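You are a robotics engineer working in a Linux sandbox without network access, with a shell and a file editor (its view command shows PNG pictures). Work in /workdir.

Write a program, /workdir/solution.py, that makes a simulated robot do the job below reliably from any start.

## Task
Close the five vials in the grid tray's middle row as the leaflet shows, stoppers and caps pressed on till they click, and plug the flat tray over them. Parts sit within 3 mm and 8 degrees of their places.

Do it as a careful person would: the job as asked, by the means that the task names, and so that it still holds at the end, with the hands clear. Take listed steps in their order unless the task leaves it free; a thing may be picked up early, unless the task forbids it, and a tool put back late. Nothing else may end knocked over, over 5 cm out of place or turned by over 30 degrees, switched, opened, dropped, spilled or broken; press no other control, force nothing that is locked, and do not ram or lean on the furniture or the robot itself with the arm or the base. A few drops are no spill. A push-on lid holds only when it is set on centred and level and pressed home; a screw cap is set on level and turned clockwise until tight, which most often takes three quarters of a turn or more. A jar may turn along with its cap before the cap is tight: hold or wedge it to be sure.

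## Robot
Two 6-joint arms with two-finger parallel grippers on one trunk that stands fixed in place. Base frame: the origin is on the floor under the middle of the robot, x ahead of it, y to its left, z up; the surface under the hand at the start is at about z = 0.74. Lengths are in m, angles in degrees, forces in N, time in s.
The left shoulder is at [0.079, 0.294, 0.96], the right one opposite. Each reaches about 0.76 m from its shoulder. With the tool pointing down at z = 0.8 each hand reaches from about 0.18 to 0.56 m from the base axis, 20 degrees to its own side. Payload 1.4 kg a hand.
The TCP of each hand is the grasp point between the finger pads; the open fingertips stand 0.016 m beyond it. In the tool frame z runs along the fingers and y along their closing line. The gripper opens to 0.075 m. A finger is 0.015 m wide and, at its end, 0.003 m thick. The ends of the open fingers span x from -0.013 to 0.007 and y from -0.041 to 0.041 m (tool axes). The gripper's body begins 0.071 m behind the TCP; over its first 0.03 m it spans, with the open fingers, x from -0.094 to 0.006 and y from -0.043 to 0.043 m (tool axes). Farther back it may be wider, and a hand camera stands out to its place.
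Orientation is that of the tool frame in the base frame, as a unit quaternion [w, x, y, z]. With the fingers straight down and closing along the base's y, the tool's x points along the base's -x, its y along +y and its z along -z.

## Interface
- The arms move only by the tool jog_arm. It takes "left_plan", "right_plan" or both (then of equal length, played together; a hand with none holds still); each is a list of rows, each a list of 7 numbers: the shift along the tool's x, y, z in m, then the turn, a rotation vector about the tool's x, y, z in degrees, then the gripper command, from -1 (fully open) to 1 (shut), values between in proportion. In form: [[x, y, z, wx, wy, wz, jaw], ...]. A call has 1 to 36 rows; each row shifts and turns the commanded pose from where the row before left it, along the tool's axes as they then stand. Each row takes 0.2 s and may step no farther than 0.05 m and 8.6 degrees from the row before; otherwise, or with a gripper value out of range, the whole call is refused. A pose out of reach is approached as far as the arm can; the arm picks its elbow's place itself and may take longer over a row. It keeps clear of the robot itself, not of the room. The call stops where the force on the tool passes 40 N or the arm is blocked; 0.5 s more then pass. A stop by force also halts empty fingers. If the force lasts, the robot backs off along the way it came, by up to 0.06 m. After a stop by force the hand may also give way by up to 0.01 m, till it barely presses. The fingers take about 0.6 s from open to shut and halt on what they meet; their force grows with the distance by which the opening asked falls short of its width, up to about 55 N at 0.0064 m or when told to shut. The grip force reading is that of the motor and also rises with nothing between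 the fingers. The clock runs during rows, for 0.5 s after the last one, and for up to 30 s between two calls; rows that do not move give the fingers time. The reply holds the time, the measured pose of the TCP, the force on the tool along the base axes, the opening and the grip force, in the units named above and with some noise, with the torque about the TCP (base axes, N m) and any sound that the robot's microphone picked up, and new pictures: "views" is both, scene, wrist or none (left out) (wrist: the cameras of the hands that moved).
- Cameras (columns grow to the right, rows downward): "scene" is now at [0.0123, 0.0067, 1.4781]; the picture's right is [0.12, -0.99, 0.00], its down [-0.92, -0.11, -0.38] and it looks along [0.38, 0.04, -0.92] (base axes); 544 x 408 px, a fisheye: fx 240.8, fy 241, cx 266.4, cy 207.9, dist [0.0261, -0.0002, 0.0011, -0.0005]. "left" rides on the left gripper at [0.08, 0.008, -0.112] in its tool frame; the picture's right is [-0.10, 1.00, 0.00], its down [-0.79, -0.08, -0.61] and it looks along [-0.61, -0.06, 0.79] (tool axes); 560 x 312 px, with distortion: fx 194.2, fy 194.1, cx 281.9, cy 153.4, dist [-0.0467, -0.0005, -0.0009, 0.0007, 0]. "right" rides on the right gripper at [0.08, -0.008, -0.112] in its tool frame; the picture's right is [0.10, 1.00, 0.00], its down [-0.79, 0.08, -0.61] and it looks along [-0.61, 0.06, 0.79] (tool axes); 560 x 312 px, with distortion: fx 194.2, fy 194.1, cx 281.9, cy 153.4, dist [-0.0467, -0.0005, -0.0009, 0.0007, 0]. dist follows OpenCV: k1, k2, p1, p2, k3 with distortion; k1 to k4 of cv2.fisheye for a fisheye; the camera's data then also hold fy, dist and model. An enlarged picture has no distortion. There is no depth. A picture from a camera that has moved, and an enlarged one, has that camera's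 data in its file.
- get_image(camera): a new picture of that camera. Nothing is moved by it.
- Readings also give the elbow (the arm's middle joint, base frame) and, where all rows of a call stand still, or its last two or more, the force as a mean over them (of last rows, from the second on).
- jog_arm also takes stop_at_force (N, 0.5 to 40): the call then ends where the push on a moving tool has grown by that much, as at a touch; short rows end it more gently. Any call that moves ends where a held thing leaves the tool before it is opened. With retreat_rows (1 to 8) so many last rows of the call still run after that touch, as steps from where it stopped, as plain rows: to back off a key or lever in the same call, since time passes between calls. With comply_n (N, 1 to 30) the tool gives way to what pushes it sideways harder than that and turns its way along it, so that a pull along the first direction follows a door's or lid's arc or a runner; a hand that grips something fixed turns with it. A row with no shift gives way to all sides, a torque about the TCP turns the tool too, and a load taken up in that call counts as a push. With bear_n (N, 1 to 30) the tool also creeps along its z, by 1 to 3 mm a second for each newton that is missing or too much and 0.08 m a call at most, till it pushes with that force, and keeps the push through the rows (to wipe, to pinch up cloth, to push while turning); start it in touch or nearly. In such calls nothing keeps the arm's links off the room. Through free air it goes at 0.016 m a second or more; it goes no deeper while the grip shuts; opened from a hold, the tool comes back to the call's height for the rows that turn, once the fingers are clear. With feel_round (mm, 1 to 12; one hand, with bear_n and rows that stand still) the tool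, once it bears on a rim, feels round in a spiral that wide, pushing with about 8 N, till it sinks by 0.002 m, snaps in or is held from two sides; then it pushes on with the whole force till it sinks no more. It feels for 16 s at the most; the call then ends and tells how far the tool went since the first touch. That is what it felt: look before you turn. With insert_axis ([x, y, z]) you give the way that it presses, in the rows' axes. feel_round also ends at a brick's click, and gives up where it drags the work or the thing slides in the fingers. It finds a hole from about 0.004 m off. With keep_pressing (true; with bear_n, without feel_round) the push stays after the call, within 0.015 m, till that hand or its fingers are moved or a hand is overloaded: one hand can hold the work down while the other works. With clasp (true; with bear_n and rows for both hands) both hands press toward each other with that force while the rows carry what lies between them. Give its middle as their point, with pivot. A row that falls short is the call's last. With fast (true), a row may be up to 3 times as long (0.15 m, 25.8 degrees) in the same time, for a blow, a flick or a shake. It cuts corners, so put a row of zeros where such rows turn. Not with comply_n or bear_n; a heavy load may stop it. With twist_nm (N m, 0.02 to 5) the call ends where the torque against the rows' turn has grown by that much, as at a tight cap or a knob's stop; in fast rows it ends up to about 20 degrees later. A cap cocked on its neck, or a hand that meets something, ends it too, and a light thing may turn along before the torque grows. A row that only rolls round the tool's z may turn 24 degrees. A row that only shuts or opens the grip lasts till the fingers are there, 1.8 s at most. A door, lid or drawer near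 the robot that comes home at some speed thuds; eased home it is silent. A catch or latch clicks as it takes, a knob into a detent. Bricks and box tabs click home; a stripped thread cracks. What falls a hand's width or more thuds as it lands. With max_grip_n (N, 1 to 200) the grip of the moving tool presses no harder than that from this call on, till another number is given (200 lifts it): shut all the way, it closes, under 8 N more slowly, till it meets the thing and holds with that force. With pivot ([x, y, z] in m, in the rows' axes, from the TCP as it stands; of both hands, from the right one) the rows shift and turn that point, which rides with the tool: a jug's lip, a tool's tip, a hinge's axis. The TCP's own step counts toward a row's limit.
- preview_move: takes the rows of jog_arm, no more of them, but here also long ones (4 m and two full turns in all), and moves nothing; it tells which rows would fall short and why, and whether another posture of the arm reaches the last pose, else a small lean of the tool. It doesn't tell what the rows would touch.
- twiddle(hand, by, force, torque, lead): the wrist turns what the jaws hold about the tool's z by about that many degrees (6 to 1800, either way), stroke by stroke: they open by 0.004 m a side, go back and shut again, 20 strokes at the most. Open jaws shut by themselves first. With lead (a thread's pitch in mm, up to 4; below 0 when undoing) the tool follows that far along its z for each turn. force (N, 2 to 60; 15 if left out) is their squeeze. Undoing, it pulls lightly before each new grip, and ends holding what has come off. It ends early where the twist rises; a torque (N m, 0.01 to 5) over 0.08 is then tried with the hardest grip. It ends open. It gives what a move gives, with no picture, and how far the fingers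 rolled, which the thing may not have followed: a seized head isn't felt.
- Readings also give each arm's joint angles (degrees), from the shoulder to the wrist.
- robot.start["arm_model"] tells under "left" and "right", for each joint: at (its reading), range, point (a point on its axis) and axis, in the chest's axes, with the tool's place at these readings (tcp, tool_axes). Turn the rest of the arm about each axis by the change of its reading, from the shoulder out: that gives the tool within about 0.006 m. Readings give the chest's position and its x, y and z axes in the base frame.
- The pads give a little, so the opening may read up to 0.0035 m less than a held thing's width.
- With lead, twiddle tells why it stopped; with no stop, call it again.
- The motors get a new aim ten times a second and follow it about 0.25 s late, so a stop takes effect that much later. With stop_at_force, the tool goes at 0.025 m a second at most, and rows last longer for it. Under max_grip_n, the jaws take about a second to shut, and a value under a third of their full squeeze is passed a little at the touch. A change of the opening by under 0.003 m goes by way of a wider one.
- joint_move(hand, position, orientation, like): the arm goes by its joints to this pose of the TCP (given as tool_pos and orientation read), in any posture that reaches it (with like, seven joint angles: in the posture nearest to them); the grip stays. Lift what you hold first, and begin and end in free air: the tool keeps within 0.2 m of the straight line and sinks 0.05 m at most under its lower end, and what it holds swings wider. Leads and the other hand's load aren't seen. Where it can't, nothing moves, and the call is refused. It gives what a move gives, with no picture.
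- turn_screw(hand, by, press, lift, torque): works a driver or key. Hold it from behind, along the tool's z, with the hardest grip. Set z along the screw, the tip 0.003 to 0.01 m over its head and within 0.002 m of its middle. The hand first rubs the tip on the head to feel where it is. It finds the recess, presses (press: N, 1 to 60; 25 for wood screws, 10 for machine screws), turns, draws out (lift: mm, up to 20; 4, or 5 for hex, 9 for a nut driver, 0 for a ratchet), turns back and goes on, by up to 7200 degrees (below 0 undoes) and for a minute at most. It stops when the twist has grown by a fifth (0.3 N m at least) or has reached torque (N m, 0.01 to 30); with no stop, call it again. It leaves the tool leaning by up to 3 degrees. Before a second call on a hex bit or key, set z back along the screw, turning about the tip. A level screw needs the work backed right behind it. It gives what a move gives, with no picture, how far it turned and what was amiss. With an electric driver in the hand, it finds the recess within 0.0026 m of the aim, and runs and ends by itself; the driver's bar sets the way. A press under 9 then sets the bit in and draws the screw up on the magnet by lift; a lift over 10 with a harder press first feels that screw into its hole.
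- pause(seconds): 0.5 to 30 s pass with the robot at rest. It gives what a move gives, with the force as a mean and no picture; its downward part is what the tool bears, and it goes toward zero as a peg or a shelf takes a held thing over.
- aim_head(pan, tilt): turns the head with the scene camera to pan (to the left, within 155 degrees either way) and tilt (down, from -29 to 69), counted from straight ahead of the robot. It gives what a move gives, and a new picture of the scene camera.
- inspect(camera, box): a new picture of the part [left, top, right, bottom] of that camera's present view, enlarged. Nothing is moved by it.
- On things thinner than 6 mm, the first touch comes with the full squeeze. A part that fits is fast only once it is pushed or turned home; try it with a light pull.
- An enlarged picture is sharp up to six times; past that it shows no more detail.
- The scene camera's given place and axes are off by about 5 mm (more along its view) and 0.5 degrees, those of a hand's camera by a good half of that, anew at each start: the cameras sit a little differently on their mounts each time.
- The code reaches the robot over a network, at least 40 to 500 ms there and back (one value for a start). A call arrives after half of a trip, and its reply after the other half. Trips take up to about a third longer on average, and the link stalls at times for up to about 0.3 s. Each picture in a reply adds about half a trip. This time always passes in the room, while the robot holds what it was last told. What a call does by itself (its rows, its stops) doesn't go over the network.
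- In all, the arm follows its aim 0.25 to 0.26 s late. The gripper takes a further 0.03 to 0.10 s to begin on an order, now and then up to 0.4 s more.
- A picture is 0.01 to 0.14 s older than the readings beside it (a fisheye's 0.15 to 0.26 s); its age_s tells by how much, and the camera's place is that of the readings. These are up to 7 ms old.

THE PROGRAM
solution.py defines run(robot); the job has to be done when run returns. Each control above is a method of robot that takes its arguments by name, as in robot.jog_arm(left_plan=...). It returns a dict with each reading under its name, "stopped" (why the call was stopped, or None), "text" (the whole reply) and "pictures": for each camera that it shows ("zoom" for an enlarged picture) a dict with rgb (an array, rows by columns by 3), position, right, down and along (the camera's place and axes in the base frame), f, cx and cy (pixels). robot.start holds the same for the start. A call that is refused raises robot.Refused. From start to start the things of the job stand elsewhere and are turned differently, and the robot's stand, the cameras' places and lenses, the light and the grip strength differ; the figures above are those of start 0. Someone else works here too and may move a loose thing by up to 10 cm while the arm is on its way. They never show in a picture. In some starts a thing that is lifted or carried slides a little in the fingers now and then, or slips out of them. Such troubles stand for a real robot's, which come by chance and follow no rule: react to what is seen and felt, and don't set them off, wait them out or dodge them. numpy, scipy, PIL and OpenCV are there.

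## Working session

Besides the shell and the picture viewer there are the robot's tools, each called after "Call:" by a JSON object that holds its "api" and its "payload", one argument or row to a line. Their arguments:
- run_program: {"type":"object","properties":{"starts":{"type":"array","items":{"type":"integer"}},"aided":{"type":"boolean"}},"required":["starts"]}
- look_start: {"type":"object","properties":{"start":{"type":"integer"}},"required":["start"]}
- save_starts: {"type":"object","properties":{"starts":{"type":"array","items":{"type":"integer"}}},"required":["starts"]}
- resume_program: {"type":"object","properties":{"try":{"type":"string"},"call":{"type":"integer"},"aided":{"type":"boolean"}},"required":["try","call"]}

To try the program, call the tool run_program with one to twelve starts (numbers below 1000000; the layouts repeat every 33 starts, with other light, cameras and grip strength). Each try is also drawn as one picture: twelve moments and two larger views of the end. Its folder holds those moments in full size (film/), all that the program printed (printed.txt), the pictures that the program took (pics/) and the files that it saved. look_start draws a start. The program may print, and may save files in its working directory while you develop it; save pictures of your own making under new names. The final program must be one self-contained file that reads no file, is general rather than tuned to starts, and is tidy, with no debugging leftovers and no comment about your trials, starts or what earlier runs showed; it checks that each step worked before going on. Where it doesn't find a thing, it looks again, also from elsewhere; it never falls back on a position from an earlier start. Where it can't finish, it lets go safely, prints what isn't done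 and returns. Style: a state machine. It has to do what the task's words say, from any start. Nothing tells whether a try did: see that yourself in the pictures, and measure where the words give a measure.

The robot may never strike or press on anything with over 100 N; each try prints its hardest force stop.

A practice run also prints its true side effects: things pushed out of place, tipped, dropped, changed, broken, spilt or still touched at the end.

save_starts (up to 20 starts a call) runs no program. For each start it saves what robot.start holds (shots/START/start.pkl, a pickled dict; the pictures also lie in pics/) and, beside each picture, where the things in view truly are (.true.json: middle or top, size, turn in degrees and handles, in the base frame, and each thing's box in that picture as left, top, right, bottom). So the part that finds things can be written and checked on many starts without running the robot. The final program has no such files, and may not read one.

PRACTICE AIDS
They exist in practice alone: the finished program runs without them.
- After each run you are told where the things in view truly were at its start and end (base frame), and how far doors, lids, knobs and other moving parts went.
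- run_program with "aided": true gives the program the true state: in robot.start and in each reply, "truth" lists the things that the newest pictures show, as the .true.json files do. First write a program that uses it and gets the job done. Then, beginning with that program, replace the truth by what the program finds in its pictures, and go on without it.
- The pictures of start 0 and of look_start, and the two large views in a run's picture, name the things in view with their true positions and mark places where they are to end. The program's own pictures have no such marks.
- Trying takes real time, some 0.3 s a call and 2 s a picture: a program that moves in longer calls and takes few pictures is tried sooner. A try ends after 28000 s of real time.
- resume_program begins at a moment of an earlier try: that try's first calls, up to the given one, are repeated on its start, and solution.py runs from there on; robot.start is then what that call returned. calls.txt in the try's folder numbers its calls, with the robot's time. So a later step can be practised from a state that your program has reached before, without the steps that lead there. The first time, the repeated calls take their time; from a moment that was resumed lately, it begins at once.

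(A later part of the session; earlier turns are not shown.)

View /workdir/pics/a.png

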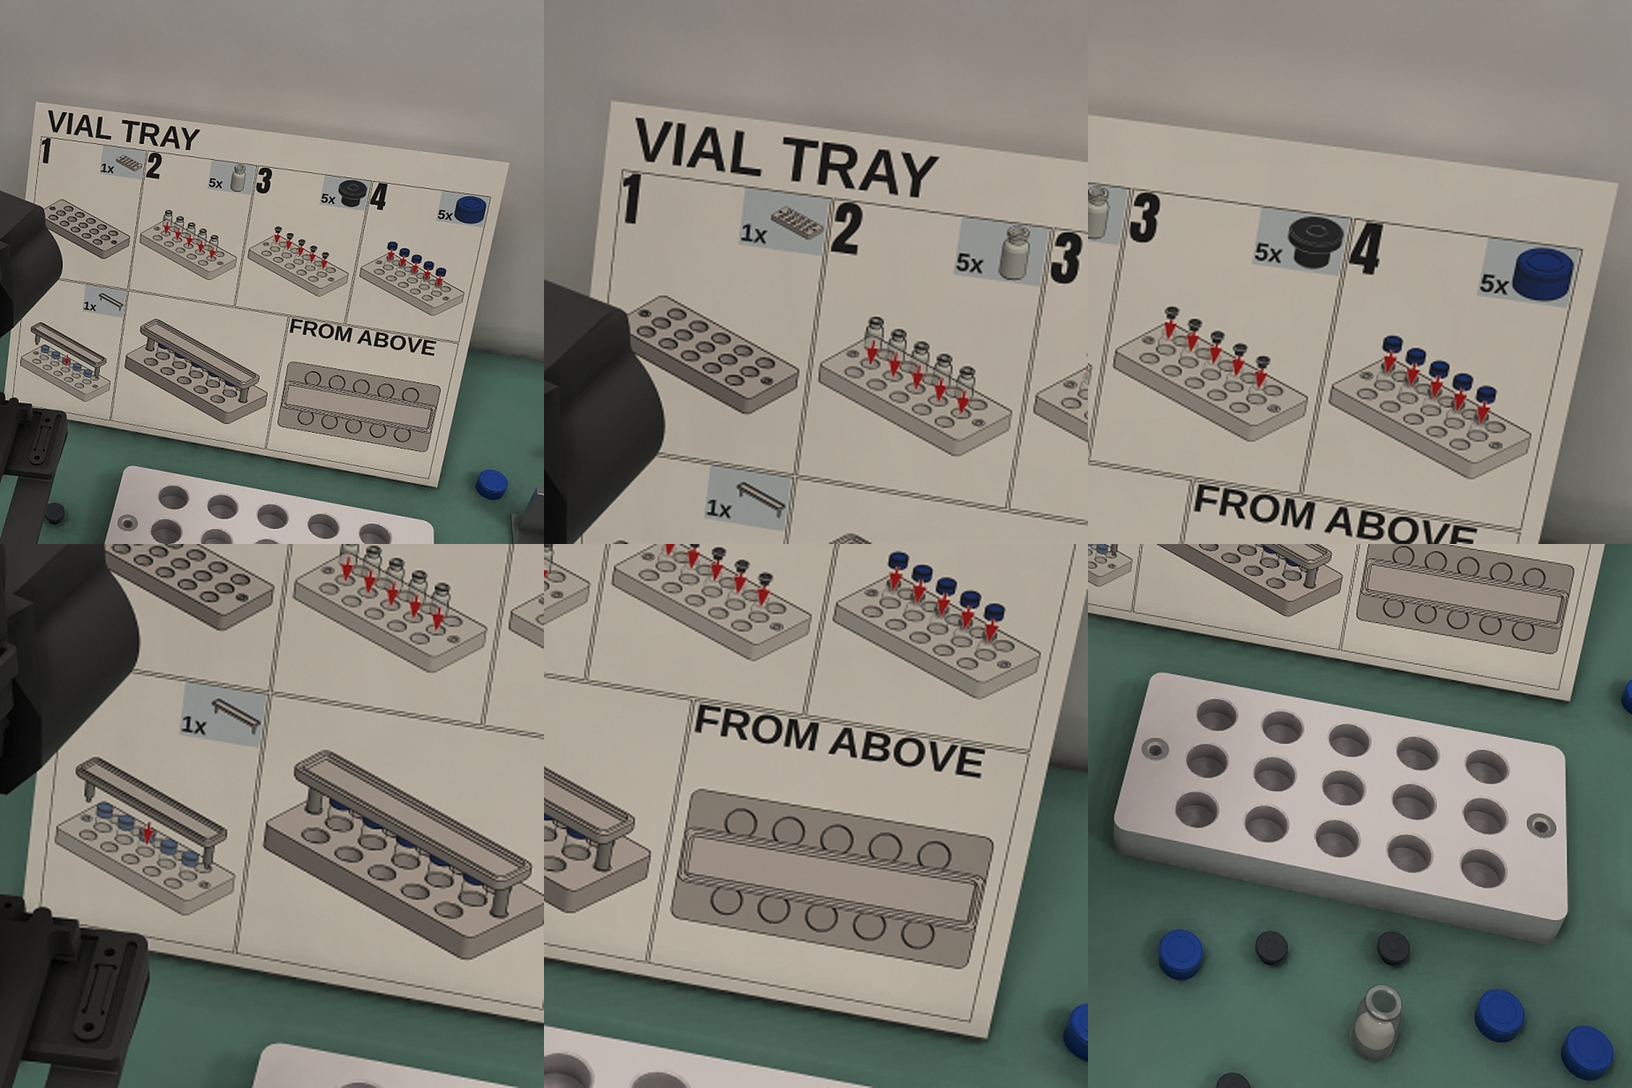

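View /workdir/pics/b.png

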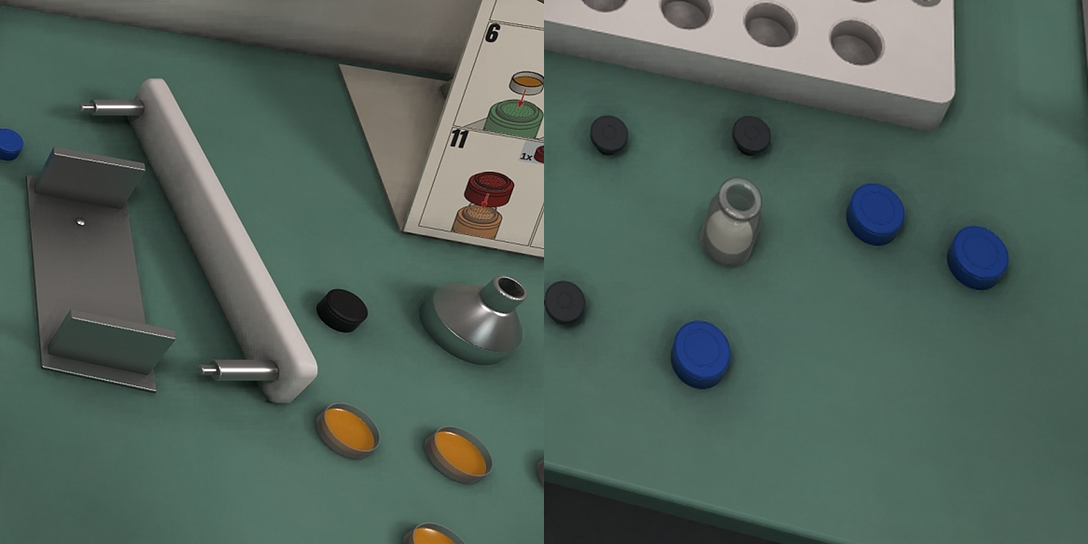

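View /workdir/runs/003_start1/film.png

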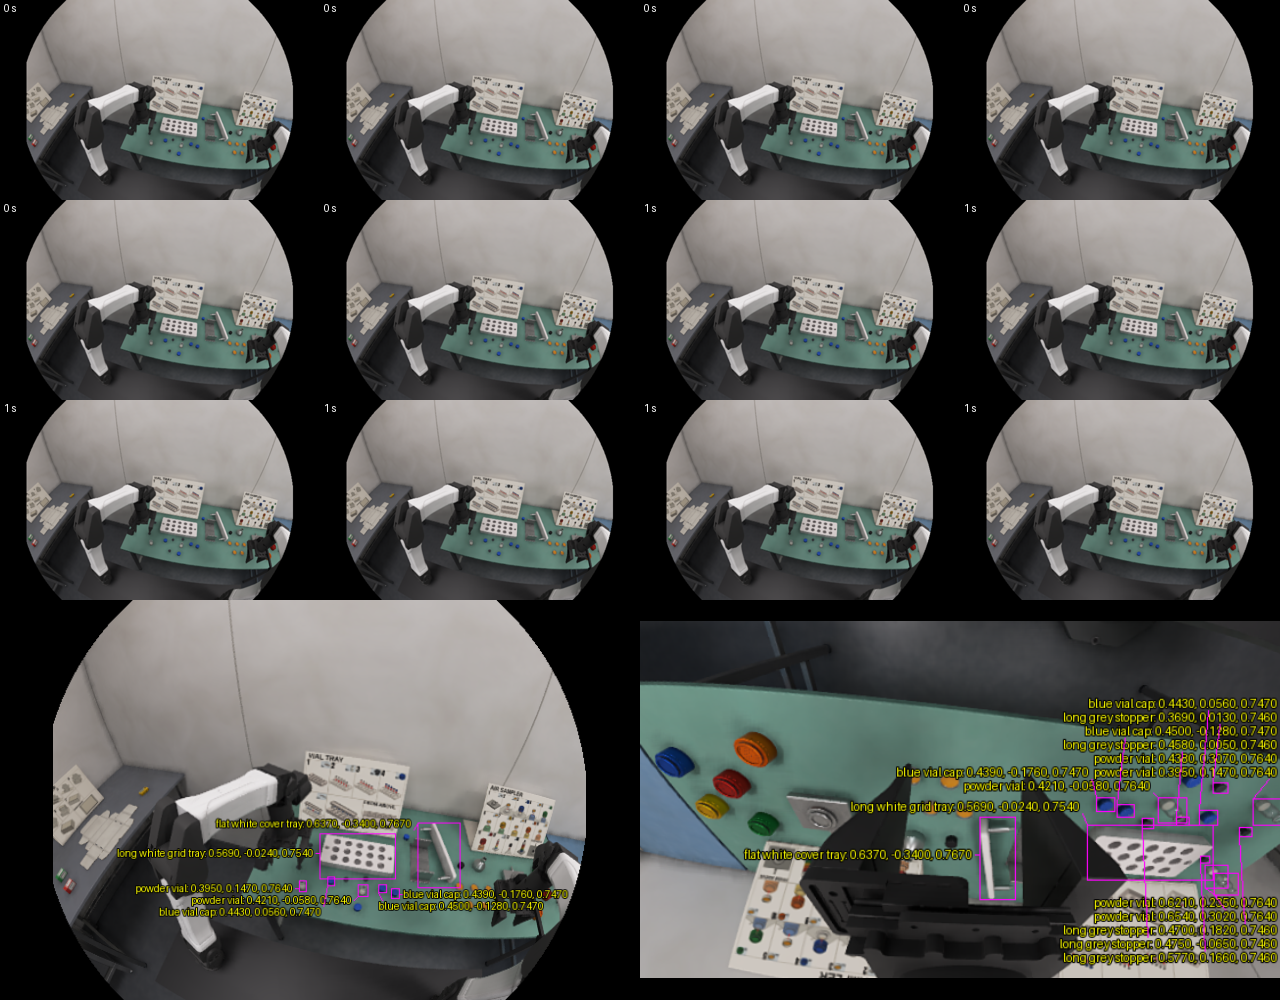

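```bash
cd /workdir; python3 -c "
from PIL import Image
import pickle
W=Image.new('RGB',(400*5,300*4))
for s in range(20):
    d=pickle.load(open(f'shots/{s}/start.pkl','rb'))
    im=Image.fromarray(d['pictures']['scene']['rgb']).resize((400,300))
    W.paste(im,(400*(s%5),300*(s//5)))
    p=d['pictures']
    print(s,d['head pan, tilt'],d['chest position'],d['left_tool_pos'],d['right_tool_pos'],p['scene']['rgb'].shape,p['scene']['f'],p['scene']['model'],p['left']['rgb'].shape,p['left']['f'],p['right']['f'],p['left']['model'], d['arm_model']['left']['point'][0])
W.save('pics/a.png')
"
```

```text
0 [6.6, 67.6] [-0.0001, 0.0, 0.9598] [0.3478, 0.1901, 0.9629] [0.313, -0.1174, 0.9636] (408, 544, 3) 240.8 fisheye (312, 560, 3) 194.2 194.2 radial [0.06, 0.3, -0.0409]
1 [13.8, 43.9] [0.0001, 0.0003, 0.96] [0.3534, 0.1767, 0.9635] [0.2715, -0.444, 0.9629] (408, 544, 3) 240.8 fisheye (312, 560, 3) 194.2 194.2 radial [0.06, 0.3, -0.0409]
2 [17.7, 60.2] [0.0001, -0.0, 0.9601] [0.2671, 0.4503, 0.9628] [0.3105, -0.1296, 0.965] (408, 544, 3) 240.8 fisheye (312, 560, 3) 194.2 194.2 radial [0.06, 0.3, -0.0409]
3 [-21.8, 60.8] [0.0001, -0.0001, 0.9601] [0.2954, 0.2633, 0.9627] [0.2688, -0.0588, 0.9846] (408, 544, 3) 240.8 fisheye (312, 560, 3) 194.2 194.2 radial [0.06, 0.3, -0.0409]
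4 [31.5, 61.2] [0.0, 0.0001, 0.9601] [0.2901, 0.17, 1.0167] [0.2706, -0.0484, 0.9639] (408, 544, 3) 240.8 fisheye (312, 560, 3) 194.2 194.2 radial [0.06, 0.3, -0.0409]
5 [23.9, 68.8] [0.0001, -0.0001, 0.9601] [0.3188, 0.2363, 1.0291] [0.2713, -0.0468, 0.9631] (408, 544, 3) 240.8 fisheye (312, 560, 3) 194.2 194.2 radial [0.06, 0.3, -0.0409]
6 [9.3, 68.8] [-0.0, 0.0002, 0.96] [0.2333, 0.4911, 1.0158] [0.2717, -0.0433, 0.9633] (408, 544, 3) 240.8 fisheye (312, 560, 3) 194.2 194.2 radial [0.06, 0.3, -0.0409]
7 [12.1, 55.8] [0.0001, 0.0, 0.96] [0.2881, 0.1732, 1.0022] [0.3219, -0.0951, 0.9634] (408, 544, 3) 240.8 fisheye (312, 560, 3) 194.2 194.2 radial [0.06, 0.3, -0.0409]
8 [-11.5, 47.9] [-0.0001, 0.0001, 0.96] [0.3396, 0.2052, 0.9631] [0.2673, -0.056, 1.0111] (408, 544, 3) 240.8 fisheye (312, 560, 3) 194.2 194.2 radial [0.06, 0.3, -0.0409]
9 [-27.1, 54.9] [-0.0001, 0.0001, 0.9601] [0.286, 0.4174, 0.9606] [0.2774, -0.1861, 1.0142] (408, 544, 3) 240.8 fisheye (312, 560, 3) 194.2 194.2 radial [0.06, 0.3, -0.0409]
10 [-8.9, 61.6] [-0.0001, 0.0002, 0.9599] [0.285, 0.4256, 0.9626] [0.3422, -0.1971, 0.9635] (408, 544, 3) 240.8 fisheye (312, 560, 3) 194.2 194.2 radial [0.06, 0.3, -0.0409]
11 [-13.5, 50.8] [0.0001, -0.0002, 0.96] [0.3249, 0.0827, 0.9634] [0.309, -0.123, 0.9956] (408, 544, 3) 240.8 fisheye (312, 560, 3) 194.2 194.2 radial [0.06, 0.3, -0.0409]
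12 [-11.8, 46.5] [0.0001, -0.0001, 0.9601] [0.2711, 0.4499, 0.9626] [0.2936, -0.1588, 1.0174] (408, 544, 3) 240.8 fisheye (312, 560, 3) 194.2 194.2 radial [0.06, 0.3, -0.0409]
13 [4.2, 50.6] [0.0, -0.0, 0.9601] [0.3549, 0.2746, 0.9632] [0.3251, -0.0808, 0.9633] (408, 544, 3) 240.8 fisheye (312, 560, 3) 194.2 194.2 radial [0.06, 0.3, -0.0409]
14 [18.1, 50.2] [-0.0, -0.0001, 0.96] [0.2888, 0.4128, 0.9612] [0.3259, -0.2747, 0.9631] (408, 544, 3) 240.8 fisheye (312, 560, 3) 194.2 194.2 radial [0.06, 0.3, -0.0409]
15 [32.6, 68.8] [-0.0001, 0.0001, 0.96] [0.3508, 0.3178, 0.9632] [0.2721, -0.0223, 0.9641] (408, 544, 3) 240.8 fisheye (312, 560, 3) 194.2 194.2 radial [0.06, 0.3, -0.0409]
16 [8.6, 60.7] [0.0001, -0.0, 0.9599] [0.2596, 0.4583, 0.9619] [0.3135, -0.1152, 0.9638] (408, 544, 3) 240.8 fisheye (312, 560, 3) 194.2 194.2 radial [0.06, 0.3, -0.0409]
17 [32.9, 48.8] [-0.0, 0.0001, 0.96] [0.3461, 0.3173, 0.9638] [0.271, -0.0318, 0.9645] (408, 544, 3) 240.8 fisheye (312, 560, 3) 194.2 194.2 radial [0.06, 0.3, -0.0409]
18 [11.9, 49.1] [-0.0002, -0.0001, 0.9599] [0.3411, 0.2021, 0.9631] [0.3124, -0.1177, 0.9636] (408, 544, 3) 240.8 fisheye (312, 560, 3) 194.2 194.2 radial [0.06, 0.3, -0.0409]
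19 [0.2, 68.8] [-0.0, -0.0, 0.9601] [0.2791, 0.4288, 0.9606] [0.2936, -0.1598, 0.9923] (408, 544, 3) 240.8 fisheye (312, 560, 3) 194.2 194.2 radial [0.06, 0.3, -0.0409]
```

View /workdir/pics/a.png

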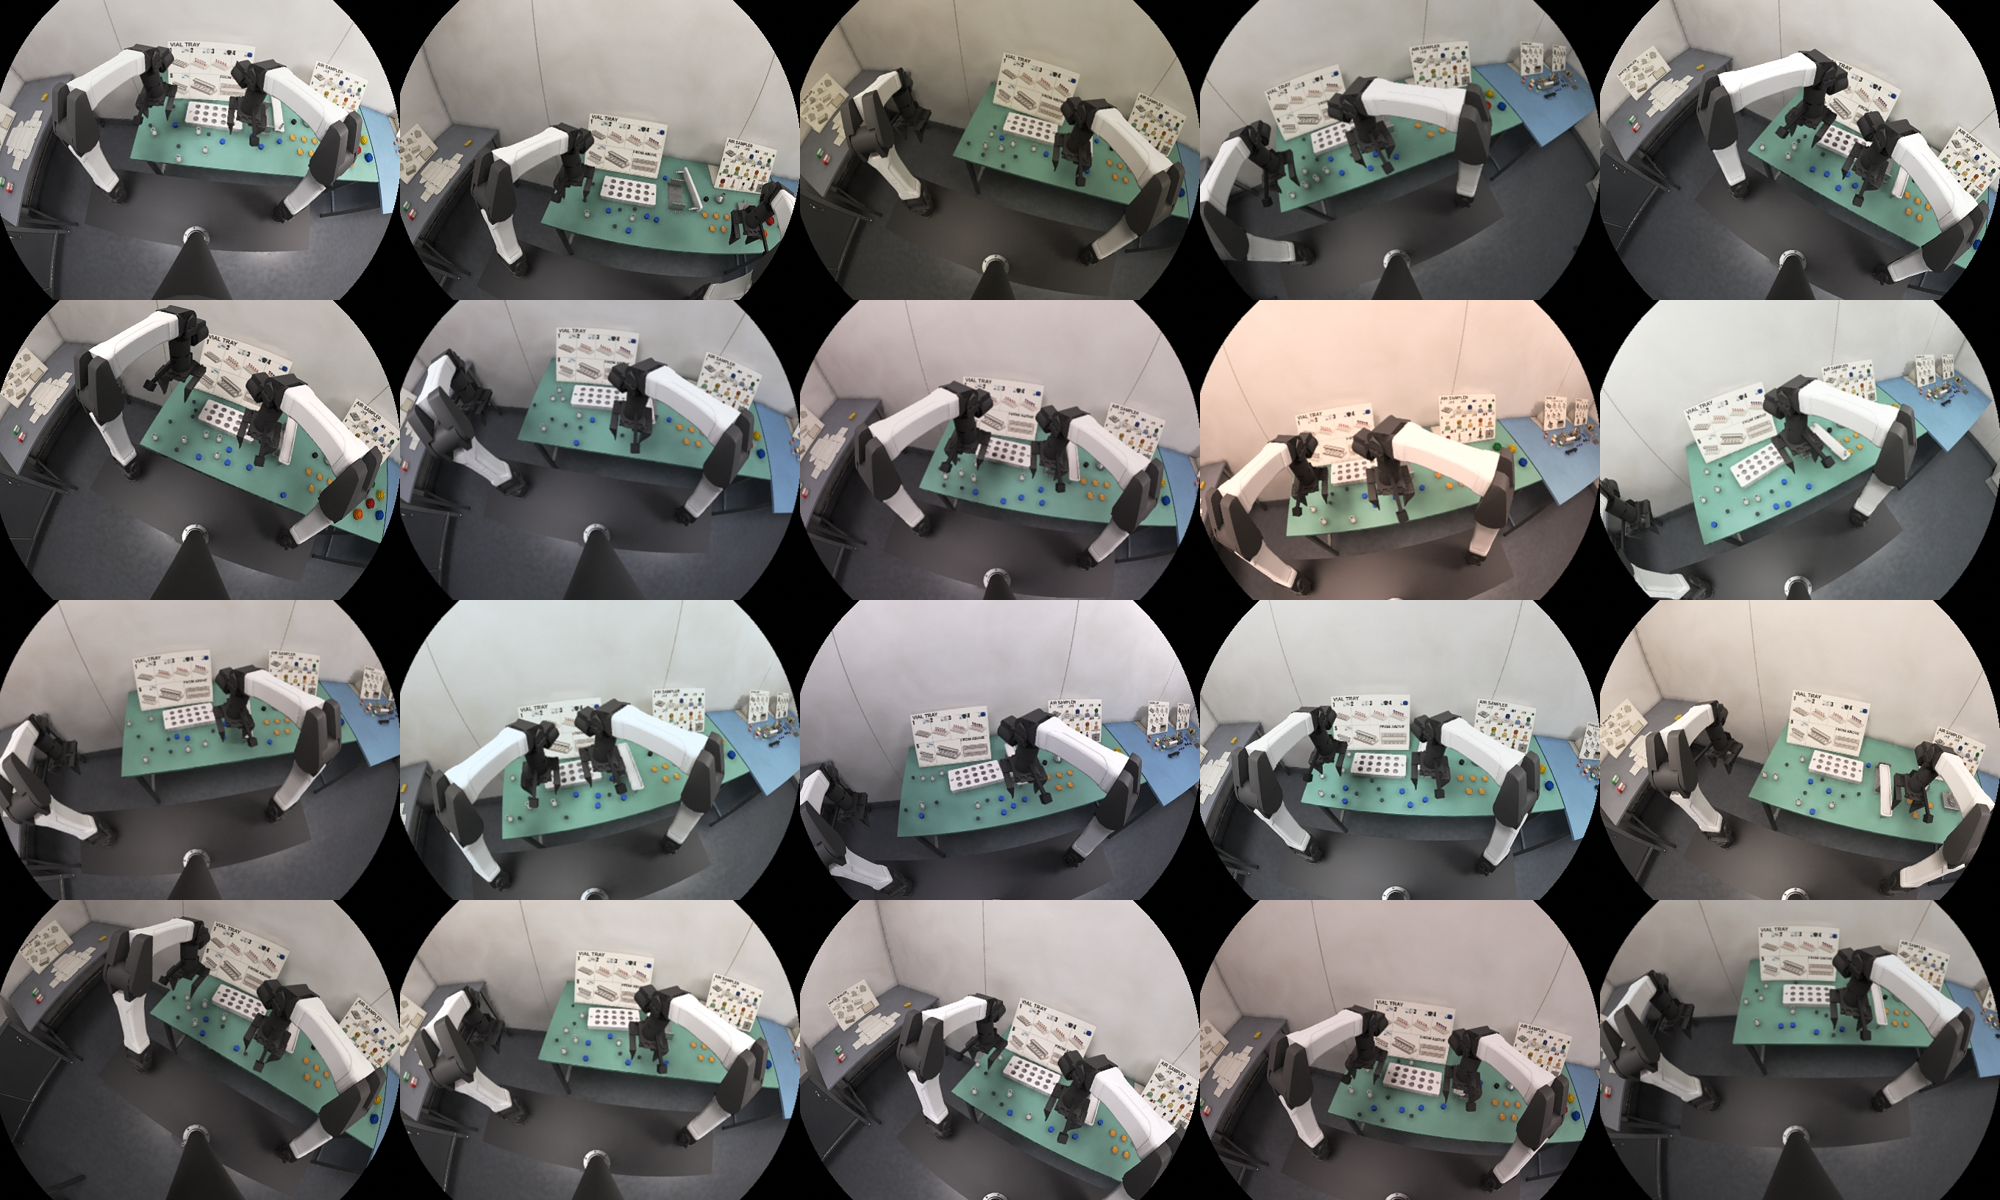

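```bash
mkdir -p /workdir/dev; cd /workdir; cat > dev/base.py <<'EOF'
import numpy as np, pickle, time
from scipy.spatial.transform import Rotation as Rot
def quat_R(q): return Rot.from_quat([q[1],q[2],q[3],q[0]]).as_matrix()
def rv_R(v): return Rot.from_rotvec(v).as_matrix()
def R_rv(R): return Rot.from_matrix(R).as_rotvec()
def tool_R(yaw,pitch):
    """fingers down, leaning by pitch toward heading yaw"""
    return rv_R([0,0,np.radians(yaw)])@rv_R([0,-np.radians(pitch),0])@np.diag([-1.,1,-1])
class Kin:
    J=[0,1,3,4,5,6]
    def __init__(s,m,chest):
        s.at=np.radians(np.array(m['at'])[s.J]); s.rng=np.radians(np.array(m['range'])[s.J])
        s.pt=np.array(m['point'])[s.J]+chest; a=np.array(m['axis'])[s.J]; s.ax=a/np.linalg.norm(a,axis=1)[:,None]
        s.tcp=np.array(m['tcp'])+chest; u,_,v=np.linalg.svd(np.array(m['tool_axes']).T); s.R=u@v
    def fk(s,q,jac=False):
        R=np.eye(3);t=np.zeros(3);A=[];P=[]
        for i in range(6):
            A.append(R@s.ax[i]);P.append(R@s.pt[i]+t)
            Ri=rv_R(s.ax[i]*(q[i]-s.at[i])); t=t+R@(s.pt[i]-Ri@s.pt[i]); R=R@Ri
        p=R@s.tcp+t; Rt=R@s.R
        if jac:
            A=np.array(A);P=np.array(P)
            return p,Rt,np.vstack([np.cross(A,p-P).T,A.T])
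        return p,Rt
    def ik(s,p,R,q=None):
        q=s.at.copy() if q is None else q.copy()
        for _ in range(60):
            p0,R0,J=s.fk(q,True); e=np.r_[p-p0,0.2*R_rv(R@R0.T)]
            if np.linalg.norm(e)<1e-5: break
            J[3:]*=0.2
            d=J.T@np.linalg.solve(J@J.T+1e-5*np.eye(6),e); d*=min(1,0.3/np.abs(d).max())
            q=np.clip(q+d,s.rng[:,0],s.rng[:,1])
        return q,np.linalg.norm(e)
def project(c,P):
    P=np.asarray(P,float); d=(P-c['position'])@np.array([c['right'],c['down'],c['along']]).T
    x,y=d[...,0]/d[...,2],d[...,1]/d[...,2]
    m=c.get('model')
    if m=='fisheye':
        r=np.hypot(x,y)+1e-12; th=np.arctan(r);k=c['dist']; s=th*(1+k[0]*th**2+k[1]*th**4+k[2]*th**6+k[3]*th**8)/r; x,y=x*s,y*s
    elif m=='radial':
        k=c['dist'];r2=x*x+y*y;s=1+k[0]*r2+k[1]*r2**2+k[4]*r2**3
        x,y=x*s+2*k[2]*x*y+k[3]*(r2+2*x*x),y*s+k[2]*(r2+2*y*y)+2*k[3]*x*y
    return np.stack([c['cx']+c['f']*x,c['cy']+c.get('fy',c['f'])*y],-1)
def ray(c,uv):
    uv=np.asarray(uv,float); x=(uv[...,0]-c['cx'])/c['f']; y=(uv[...,1]-c['cy'])/c.get('fy',c['f'])
    if c.get('model'):
        import cv2
        K=np.array([[c['f'],0,c['cx']],[0,c['fy'],c['cy']],[0,0,1.]])
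        fn=cv2.fisheye.undistortPoints if c['model']=='fisheye' else cv2.undistortPoints
        o=fn(uv.reshape(-1,1,2),K,np.array(c['dist'],float)).reshape(uv.shape); x,y=o[...,0],o[...,1]
    return np.stack([x,y,np.ones_like(x)],-1)@np.array([c['right'],c['down'],c['along']])
def on_plane(c,uv,z):
    d=ray(c,uv); p=np.array(c['position']); return p+d*((z-p[2])/d[...,2])[...,None]
def rows_between(p0,R0,p1,R1,jaw,step=0.04,turn=7.0,n=None):
    rv=R_rv(R0.T@R1)
    if n is None: n=max(1,int(np.ceil(np.linalg.norm(p1-p0)/step)),int(np.ceil(np.degrees(np.linalg.norm(rv))/turn)))
    rows=[];R=R0
    for i in range(n):
        rows.append([*map(float,R.T@(p1-p0)/n),*map(float,np.degrees(rv)/n),float(jaw)]); R=R@rv_R(rv/n)
    return rows
class Rec:
    """records every call and reply"""
    def __init__(s,robot): s.r=robot; s.log=[('start',{},robot.start)]; s.start=robot.start; s.Refused=robot.Refused; s.f=open('log.pkl','wb'); pickle.dump(s.log[0],s.f)
    def __getattr__(s,n):
        def f(**k):
            t=time.time(); r=getattr(s.r,n)(**k); r['wall']=time.time()-t
            pickle.dump((n,k,r),s.f); s.f.flush(); return r
        return f
def load_log(path):
    out=[]
    with open(path+'/log.pkl','rb') as f:
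        while True:
            try: out.append(pickle.load(f))
            except EOFError: return out
EOF
cat > solution.py <<'EOF'
import sys; sys.path.insert(0,'/workdir/dev')
from base import *
def run(robot):
    robot=Rec(robot); s=robot.start
    plans={}
    tg={'left':(np.array([0.16,0.55,1.02]),tool_R(65,0)),'right':(np.array([0.16,-0.55,1.02]),tool_R(-65,0))}
    for h in tg:
        plans[h+'_plan']=rows_between(np.array(s[h+'_tool_pos']),quat_R(s[h+'_orientation']),*tg[h],-1,n=16)
    r=robot.jog_arm(**plans); print(r['text'],r['wall'])
    r=robot.aim_head(pan=0,tilt=56); print(r['text'],r['wall'])
    c=r['pictures']['scene']
    for box in ([130,120,410,300],[150,130,280,225],[260,130,390,225],[130,200,280,305],[260,200,410,305]):
        r=robot.inspect(camera='scene',box=box); p=r['pictures']['zoom']
        print(p['f'],p['cx'],p['cy'],p['rgb'].shape,r['text'],r['wall'])
EOF
```

```text
(no output)
```

Call:
{"api": "run_program", "payload": {
  "starts": [0,3],
  "aided": true
}}

```text
start 0: the program ran to its end; ended at 7 s after 7 calls; force stops 0; side effects: none; picture: runs/004_start0/film.png
truly, at the start (base frame, m): long white grid tray middle [0.512, -0.025, 0.754], turned -92.0 degrees; powder vial middle [0.706, 0.33, 0.764], turned 165.0 degrees; powder vial middle [0.412, 0.044, 0.764], turned -95.0 degrees; powder vial middle [0.386, 0.253, 0.764], turned -173.0 degrees; powder vial middle [0.324, 0.004, 0.764], turned -20.0 degrees; powder vial middle [0.268, 0.114, 0.764], turned -79.0 degrees; flat white cover tray middle [0.611, -0.365, 0.774], turned 180.0 degrees; long grey stopper middle [0.409, -0.005, 0.746], turned -143.0 degrees; blue vial cap middle [0.427, -0.218, 0.747], turned 166.0 degrees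; long grey stopper middle [0.692, 0.267, 0.746], turned 32.0 degrees; blue vial cap middle [0.444, 0.161, 0.747], turned -4.0 degrees; long grey stopper middle [0.428, 0.284, 0.746], turned 117.0 degrees; blue vial cap middle [0.376, -0.26, 0.747], turned 17.0 degrees; long grey stopper middle [0.553, 0.189, 0.746], turned -125.0 degrees; blue vial cap middle [0.381, -0.072, 0.747], turned -97.0 degrees; long grey stopper middle [0.332, 0.126, 0.746], turned -82.0 degrees
truly, at the end (base frame, m): long white grid tray middle [0.512, -0.025, 0.754], turned -92.0 degrees; powder vial middle [0.706, 0.33, 0.764], turned 165.0 degrees; powder vial middle [0.412, 0.044, 0.764], turned -95.0 degrees; powder vial middle [0.386, 0.253, 0.764], turned -173.0 degrees; powder vial middle [0.324, 0.004, 0.764], turned -20.0 degrees; powder vial middle [0.268, 0.114, 0.764], turned -79.0 degrees; flat white cover tray middle [0.611, -0.365, 0.774], turned 180.0 degrees; long grey stopper middle [0.409, -0.005, 0.746], turned -143.0 degrees; blue vial cap middle [0.427, -0.218, 0.747], turned 166.0 degrees; long grey stopper middle [0.692, 0.267, 0.746], turned 32.0 degrees; blue vial cap middle [0.444, 0.161, 0.747], turned -4.0 degrees; long grey stopper middle [0.428, 0.284, 0.746], turned 117.0 degrees; blue vial cap middle [0.376, -0.26, 0.747], turned 17.0 degrees; long grey stopper middle [0.553, 0.189, 0.746], turned -125.0 degrees; blue vial cap middle [0.381, -0.072, 0.747], turned -97.0 degrees; long grey stopper middle [0.332, 0.126, 0.746], turned -82.0 degrees
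t: 3.9
left_tool_pos: [0.1609, 0.5531, 1.0182]
left_orientation: [0.001, -0.541, 0.841, 0.005]
left_ft_force: [-1.6, -4.9, -2.0]
left_wrist_torque: [0.03, -0.01, 0.08]
left_gripper_width: 0.0753
left_gripper_force: 0.0
left_joint angles: [-67.7, 9.9, 0.0, 84.9, 84.7, 90.4, -2.2]
left_elbow: [0.086, 0.3635, 1.2208]
right_tool_pos: [0.1629, -0.5509, 1.0226]
right_orientation: [0.007, 0.541, 0.841, -0.007]
right_ft_force: [-1.6, 3.8, -2.4]
right_wrist_torque: [-0.03, 0.03, -0.07]
right_gripper_width: 0.0751
right_gripper_force: 0.1
right_joint angles: [-67.3, 9.1, 0.0, 84.8, 85.0, 90.3, -1.8]
right_elbow: [0.083, -0.3571, 1.2231]
left joints allow a turn about the tool's z of: [120.0, -120.0]
right joints allow a turn about the tool's z of: [120.0, -120.0]
chest position: [-0.0001, 0.0, 0.9598]
chest axes: [[1.0, 0.0, 0.0], [0.0, 1.0, 0.0], [0.0, 0.0, 1.0]]
head pan, tilt: [6.6, 67.6] 2.2310636043548584
t: 5.3
left_tool_pos: [0.1602, 0.5518, 1.0188]
left_orientation: [-0.001, -0.541, 0.841, 0.002]
left_ft_force: [-1.8, -4.8, -2.0]
left_wrist_torque: [0.04, 0.05, 0.04]
left_gripper_width: 0.0753
left_gripper_force: 0.1
left_joint angles: [-67.8, 10.0, 0.0, 84.9, 85.1, 90.3, -2.2]
left_elbow: [0.086, 0.3635, 1.2208]
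right_tool_pos: [0.1617, -0.5498, 1.0232]
right_orientation: [0.001, 0.541, 0.841, -0.003]
right_ft_force: [-1.3, 5.5, -3.5]
right_wrist_torque: [-0.03, 0.01, -0.05]
right_gripper_width: 0.0751
right_gripper_force: 0.0
right_joint angles: [-67.4, 9.6, 0.0, 84.3, 85.9, 90.2, -1.9]
right_elbow: [0.0857, -0.3591, 1.2217]
chest position: [-0.0001, 0.0, 0.9598]
chest axes: [[1.0, 0.0, 0.0], [0.0, 1.0, 0.0], [0.0, 0.0, 1.0]]
head pan, tilt: [0.1, 55.9] 1.6186842918395996
396.6 263.0 267.3 (544, 544, 3) 1.65 times; it has an f, cx and cy of its own 1.3149340152740479
908.8 490.8 401.2 (544, 544, 3) 3.77 times; it has an f, cx and cy of its own 0.9656021595001221
895.6 24.5 400.7 (544, 544, 3) 3.72 times; it has an f, cx and cy of its own 0.8644931316375732
748.1 499.5 107.7 (544, 544, 3) 3.11 times; it has an f, cx and cy of its own 0.6923649311065674
734.5 20.5 108.6 (544, 544, 3) 3.05 times; it has an f, cx and cy of its own 0.721815824508667

start 3: the program ran to its end; ended at 7 s after 7 calls; force stops 0; side effects: none; picture: runs/004_start3/film.png
truly, at the start (base frame, m): long white grid tray middle [0.596, 0.073, 0.754], turned -89.0 degrees; powder vial middle [0.459, 0.278, 0.764], turned 170.0 degrees; powder vial middle [0.382, 0.282, 0.764], turned 166.0 degrees; powder vial middle [0.357, 0.362, 0.764], turned -101.0 degrees; powder vial middle [0.395, 0.219, 0.764], turned -22.0 degrees; powder vial middle [0.416, 0.164, 0.764], turned -98.0 degrees; flat white cover tray middle [0.655, -0.204, 0.779], turned -130.0 degrees; long grey stopper middle [0.511, 0.354, 0.746], turned -132.0 degrees; blue vial cap middle [0.372, -0.166, 0.747], turned 119.0 degrees; long grey stopper middle [0.655, 0.264, 0.746], turned 69.0 degrees;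 blue vial cap middle [0.419, -0.079, 0.747], turned -61.0 degrees; long grey stopper middle [0.458, 0.03, 0.746], turned -51.0 degrees; blue vial cap middle [0.387, 0.099, 0.747], turned -133.0 degrees; long grey stopper middle [0.502, 0.205, 0.746], turned -3.0 degrees; blue vial cap middle [0.36, -0.035, 0.747], turned -59.0 degrees; long grey stopper middle [0.541, 0.277, 0.746], turned 154.0 degrees
truly, at the end (base frame, m): long white grid tray middle [0.596, 0.073, 0.754], turned -89.0 degrees; powder vial middle [0.459, 0.278, 0.764], turned 170.0 degrees; powder vial middle [0.382, 0.282, 0.764], turned 166.0 degrees; powder vial middle [0.357, 0.362, 0.764], turned -101.0 degrees; powder vial middle [0.395, 0.219, 0.764], turned -22.0 degrees; powder vial middle [0.416, 0.164, 0.764], turned -98.0 degrees; flat white cover tray middle [0.655, -0.204, 0.779], turned -130.0 degrees; long grey stopper middle [0.511, 0.354, 0.746], turned -132.0 degrees; blue vial cap middle [0.372, -0.166, 0.747], turned 119.0 degrees; long grey stopper middle [0.655, 0.264, 0.746], turned 69.0 degrees; blue vial cap middle [0.419, -0.079, 0.747], turned -61.0 degrees; long grey stopper middle [0.458, 0.03, 0.746], turned -51.0 degrees; blue vial cap middle [0.387, 0.099, 0.747], turned -133.0 degrees; long grey stopper middle [0.502, 0.205, 0.746], turned -3.0 degrees; blue vial cap middle [0.36, -0.035, 0.747], turned -59.0 degrees; long grey stopper middle [0.541, 0.277, 0.746], turned 154.0 degrees
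t: 3.8
left_tool_pos: [0.1599, 0.5528, 1.0201]
left_orientation: [0.005, -0.532, 0.847, 0.004]
left_ft_force: [-1.5, -3.6, -1.7]
left_wrist_torque: [0.06, 0.01, -0.06]
left_gripper_width: 0.0751
left_gripper_force: 0.0
left_joint angles: [-67.8, 9.6, 0.0, 84.9, 84.8, 90.1, -3.5]
left_elbow: [0.086, 0.3599, 1.2195]
right_tool_pos: [0.1621, -0.5521, 1.0172]
right_orientation: [0.004, 0.539, 0.842, -0.007]
right_ft_force: [-1.1, 4.3, -1.8]
right_wrist_torque: [-0.04, 0.03, -0.08]
right_gripper_width: 0.075
right_gripper_force: 0.0
right_joint angles: [-67.4, 9.4, 0.0, 85.8, 84.0, 90.4, -2.2]
right_elbow: [0.082, -0.3577, 1.2203]
left joints allow a turn about the tool's z of: [120.0, -130.0]
right joints allow a turn about the tool's z of: [120.0, -120.0]
chest position: [0.0001, -0.0001, 0.9601]
chest axes: [[1.0, 0.0, 0.0], [0.0, 1.0, 0.0], [0.0, 0.0, 1.0]]
head pan, tilt: [-21.8, 60.8] 2.3844380378723145
t: 5.3
left_tool_pos: [0.1587, 0.5517, 1.0208]
left_orientation: [0.002, -0.533, 0.846, 0.002]
left_ft_force: [0.0, 0.3, 0.9]
left_wrist_torque: [0.03, -0.04, -0.02]
left_gripper_width: 0.0751
left_gripper_force: 0.1
left_joint angles: [-68.0, 9.6, 0.0, 84.8, 85.3, 90.1, -3.5]
left_elbow: [0.086, 0.3599, 1.2195]
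right_tool_pos: [0.161, -0.5507, 1.0179]
right_orientation: [0.001, 0.539, 0.842, -0.005]
right_ft_force: [-1.5, 5.1, -3.4]
right_wrist_torque: [-0.07, 0.05, -0.01]
right_gripper_width: 0.075
right_gripper_force: 0.0
right_joint angles: [-67.4, 9.4, 0.0, 85.7, 84.5, 90.4, -2.2]
right_elbow: [0.082, -0.3577, 1.2203]
chest position: [0.0001, -0.0001, 0.9601]
chest axes: [[1.0, 0.0, 0.0], [0.0, 1.0, 0.0], [0.0, 0.0, 1.0]]
head pan, tilt: [-0.1, 56.0] 1.8449013233184814
396.6 263.0 267.3 (544, 544, 3) 1.65 times; it has an f, cx and cy of its own 1.0075461864471436
908.8 490.8 401.2 (544, 544, 3) 3.77 times; it has an f, cx and cy of its own 0.7755827903747559
895.6 24.5 400.7 (544, 544, 3) 3.72 times; it has an f, cx and cy of its own 0.6637673377990723
748.1 499.5 107.7 (544, 544, 3) 3.11 times; it has an f, cx and cy of its own 0.6878795623779297
734.5 20.5 108.6 (544, 544, 3) 3.05 times; it has an f, cx and cy of its own 0.690155029296875
```

```bash
ls /workdir/runs
```

```text
002_start1
003_start1
004_start0
004_start3
```

```bash
cd /workdir; cat > dev/mont.py <<'EOF'
import sys
from PIL import Image, ImageDraw
import numpy as np
def mont(ims,out='/workdir/pics/a.png',cols=3,size=None,labels=None):
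    ims=[Image.open(x) if isinstance(x,str) else (Image.fromarray(np.ascontiguousarray(x)) if isinstance(x,np.ndarray) else x) for x in ims]
    if size: ims=[i.resize((size,int(i.height*size/i.width)),Image.LANCZOS) for i in ims]
    w=max(i.width for i in ims);h=max(i.height for i in ims); cols=min(cols,len(ims))
    W=Image.new('RGB',(w*cols,h*((len(ims)+cols-1)//cols)))
    for i,im in enumerate(ims):
        W.paste(im,(w*(i%cols),h*(i//cols)))
        if labels: ImageDraw.Draw(W).text((w*(i%cols)+3,h*(i//cols)+3),str(labels[i]),fill=(255,255,0),font_size=14,stroke_width=1,stroke_fill=(0,0,0))
    W.save(out)
if __name__=='__main__':
    cols=int(sys.argv[1]);size=int(sys.argv[2]); f=sys.argv[3:]
    mont(f,cols=cols,size=size or None,labels=[x.split('/')[-1][:-4] for x in f])
EOF
python3 dev/mont.py 3 0 runs/004_start3/pics/00[2-7]*.png
```

```text
(no output)
```

View /workdir/pics/a.png

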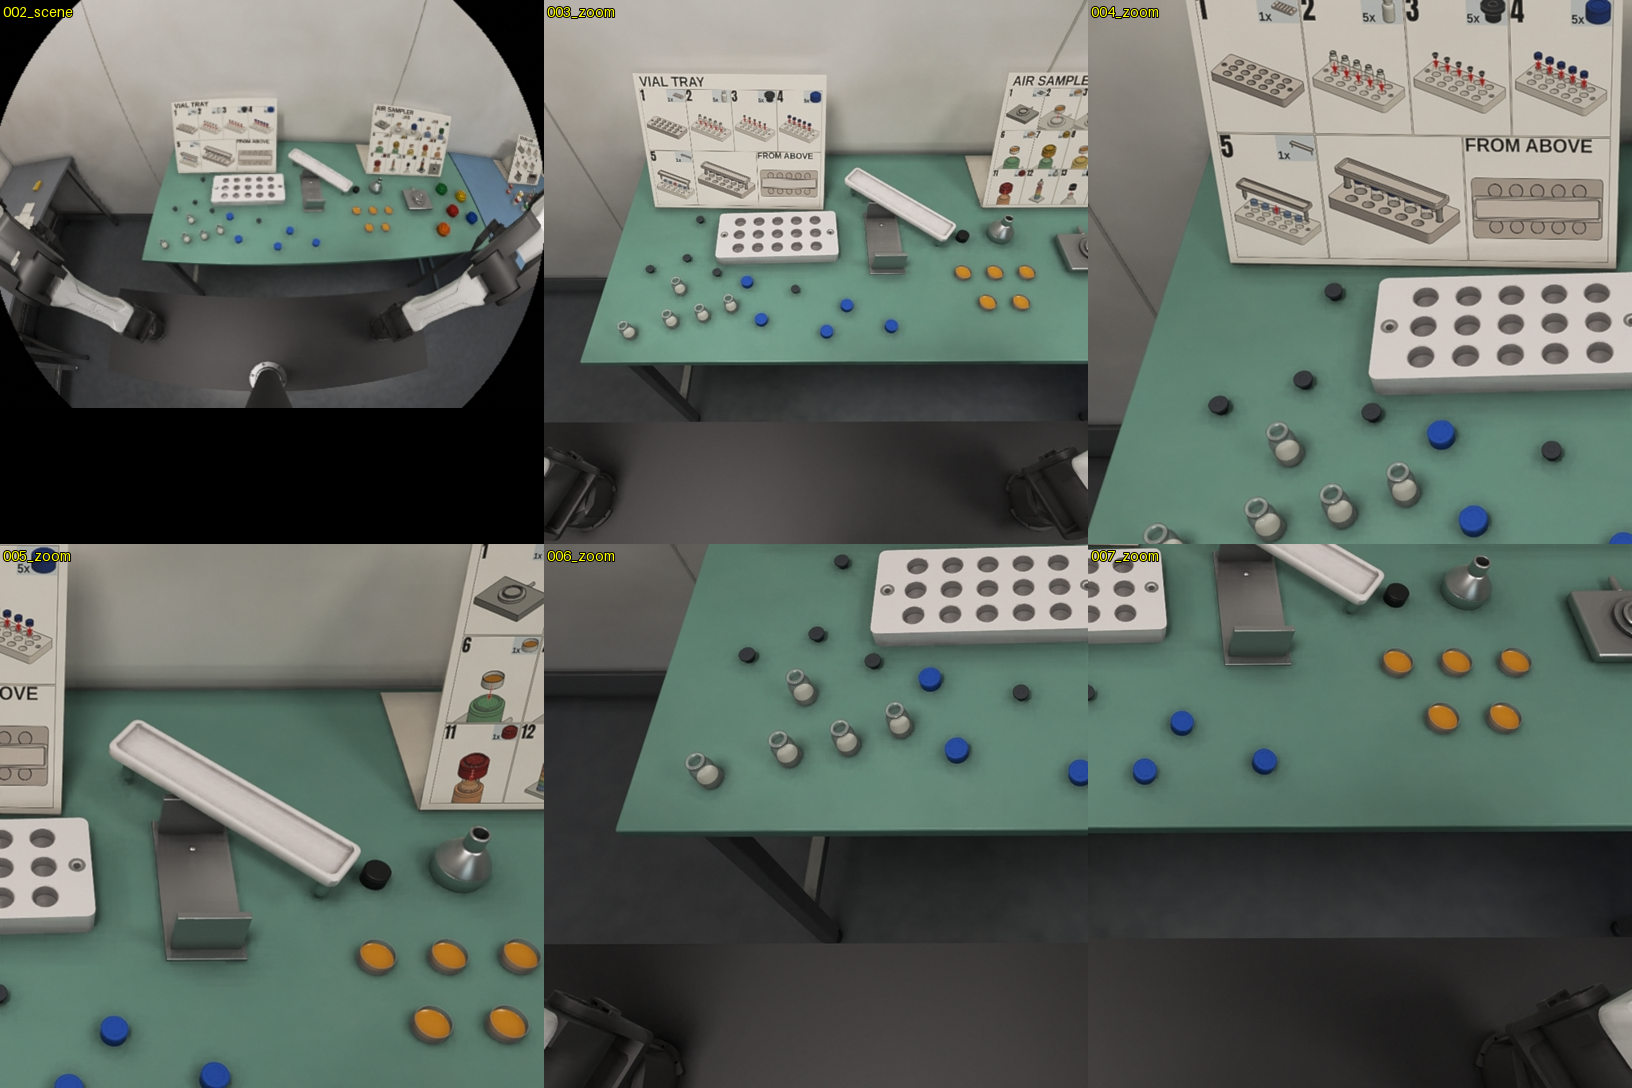

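```bash
cd /workdir; cat >> dev/base.py <<'EOF'
def zoom_box(c,P,radius):
    """box of camera c whose enlargement is a square window about P"""
    A=np.array([c['right'],c['down'],c['along']]); d=A@(np.array(P)-c['position']); m=d[:2]/d[2]; h=radius/d[2]
    return window_box(c,m,h)
def window_box(c,m,h):
    A=np.array([c['right'],c['down'],c['along']])
    want=np.r_[m-h,m+h]; px=lambda x,y: project(c,c['position']+np.array([x,y,1])@A)
    box=np.array([px(m[0]-h,m[1])[0],px(m[0],m[1]-h)[1],px(m[0]+h,m[1])[0],px(m[0],m[1]+h)[1]])
    for _ in range(8):
        d=ray(c,box[[[0,1],[2,1],[0,3],[2,3]]])@A.T; d=d[:,:2]/d[:,2:]
        box+=0.5*c['f']*(want-np.r_[d.min(0),d.max(0)])/(1+(m@m if c['model']=='fisheye' else 0))
    H,W=c['rgb'].shape[:2]
    return [int(round(v)) for v in np.clip(box,0,[W,H,W,H])]
EOF
cat > solution.py <<'EOF'
import sys; sys.path.insert(0,'/workdir/dev')
from base import *
def run(robot):
    robot=Rec(robot); s=robot.start
    plans={}
    tg={'left':(np.array([0.16,0.55,1.02]),tool_R(65,0)),'right':(np.array([0.16,-0.55,1.02]),tool_R(-65,0))}
    for h in tg:
        plans[h+'_plan']=rows_between(np.array(s[h+'_tool_pos']),quat_R(s[h+'_orientation']),*tg[h],-1,n=16)
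    r=robot.jog_arm(**plans)
    r=robot.aim_head(pan=0,tilt=66)
    c=r['pictures']['scene']
    for x in (0.37,0.68):
        for y in (0.33,-0.02,-0.37):
            r=robot.inspect(camera='scene',box=zoom_box(c,[x,y,0.75],0.21))
    cov=[t for t in r['truth']+s['truth'] if 'cover' in t['name']][0]
    robot.inspect(camera='scene',box=zoom_box(c,cov['centre'],0.17))
EOF
```

```text
(no output)
```

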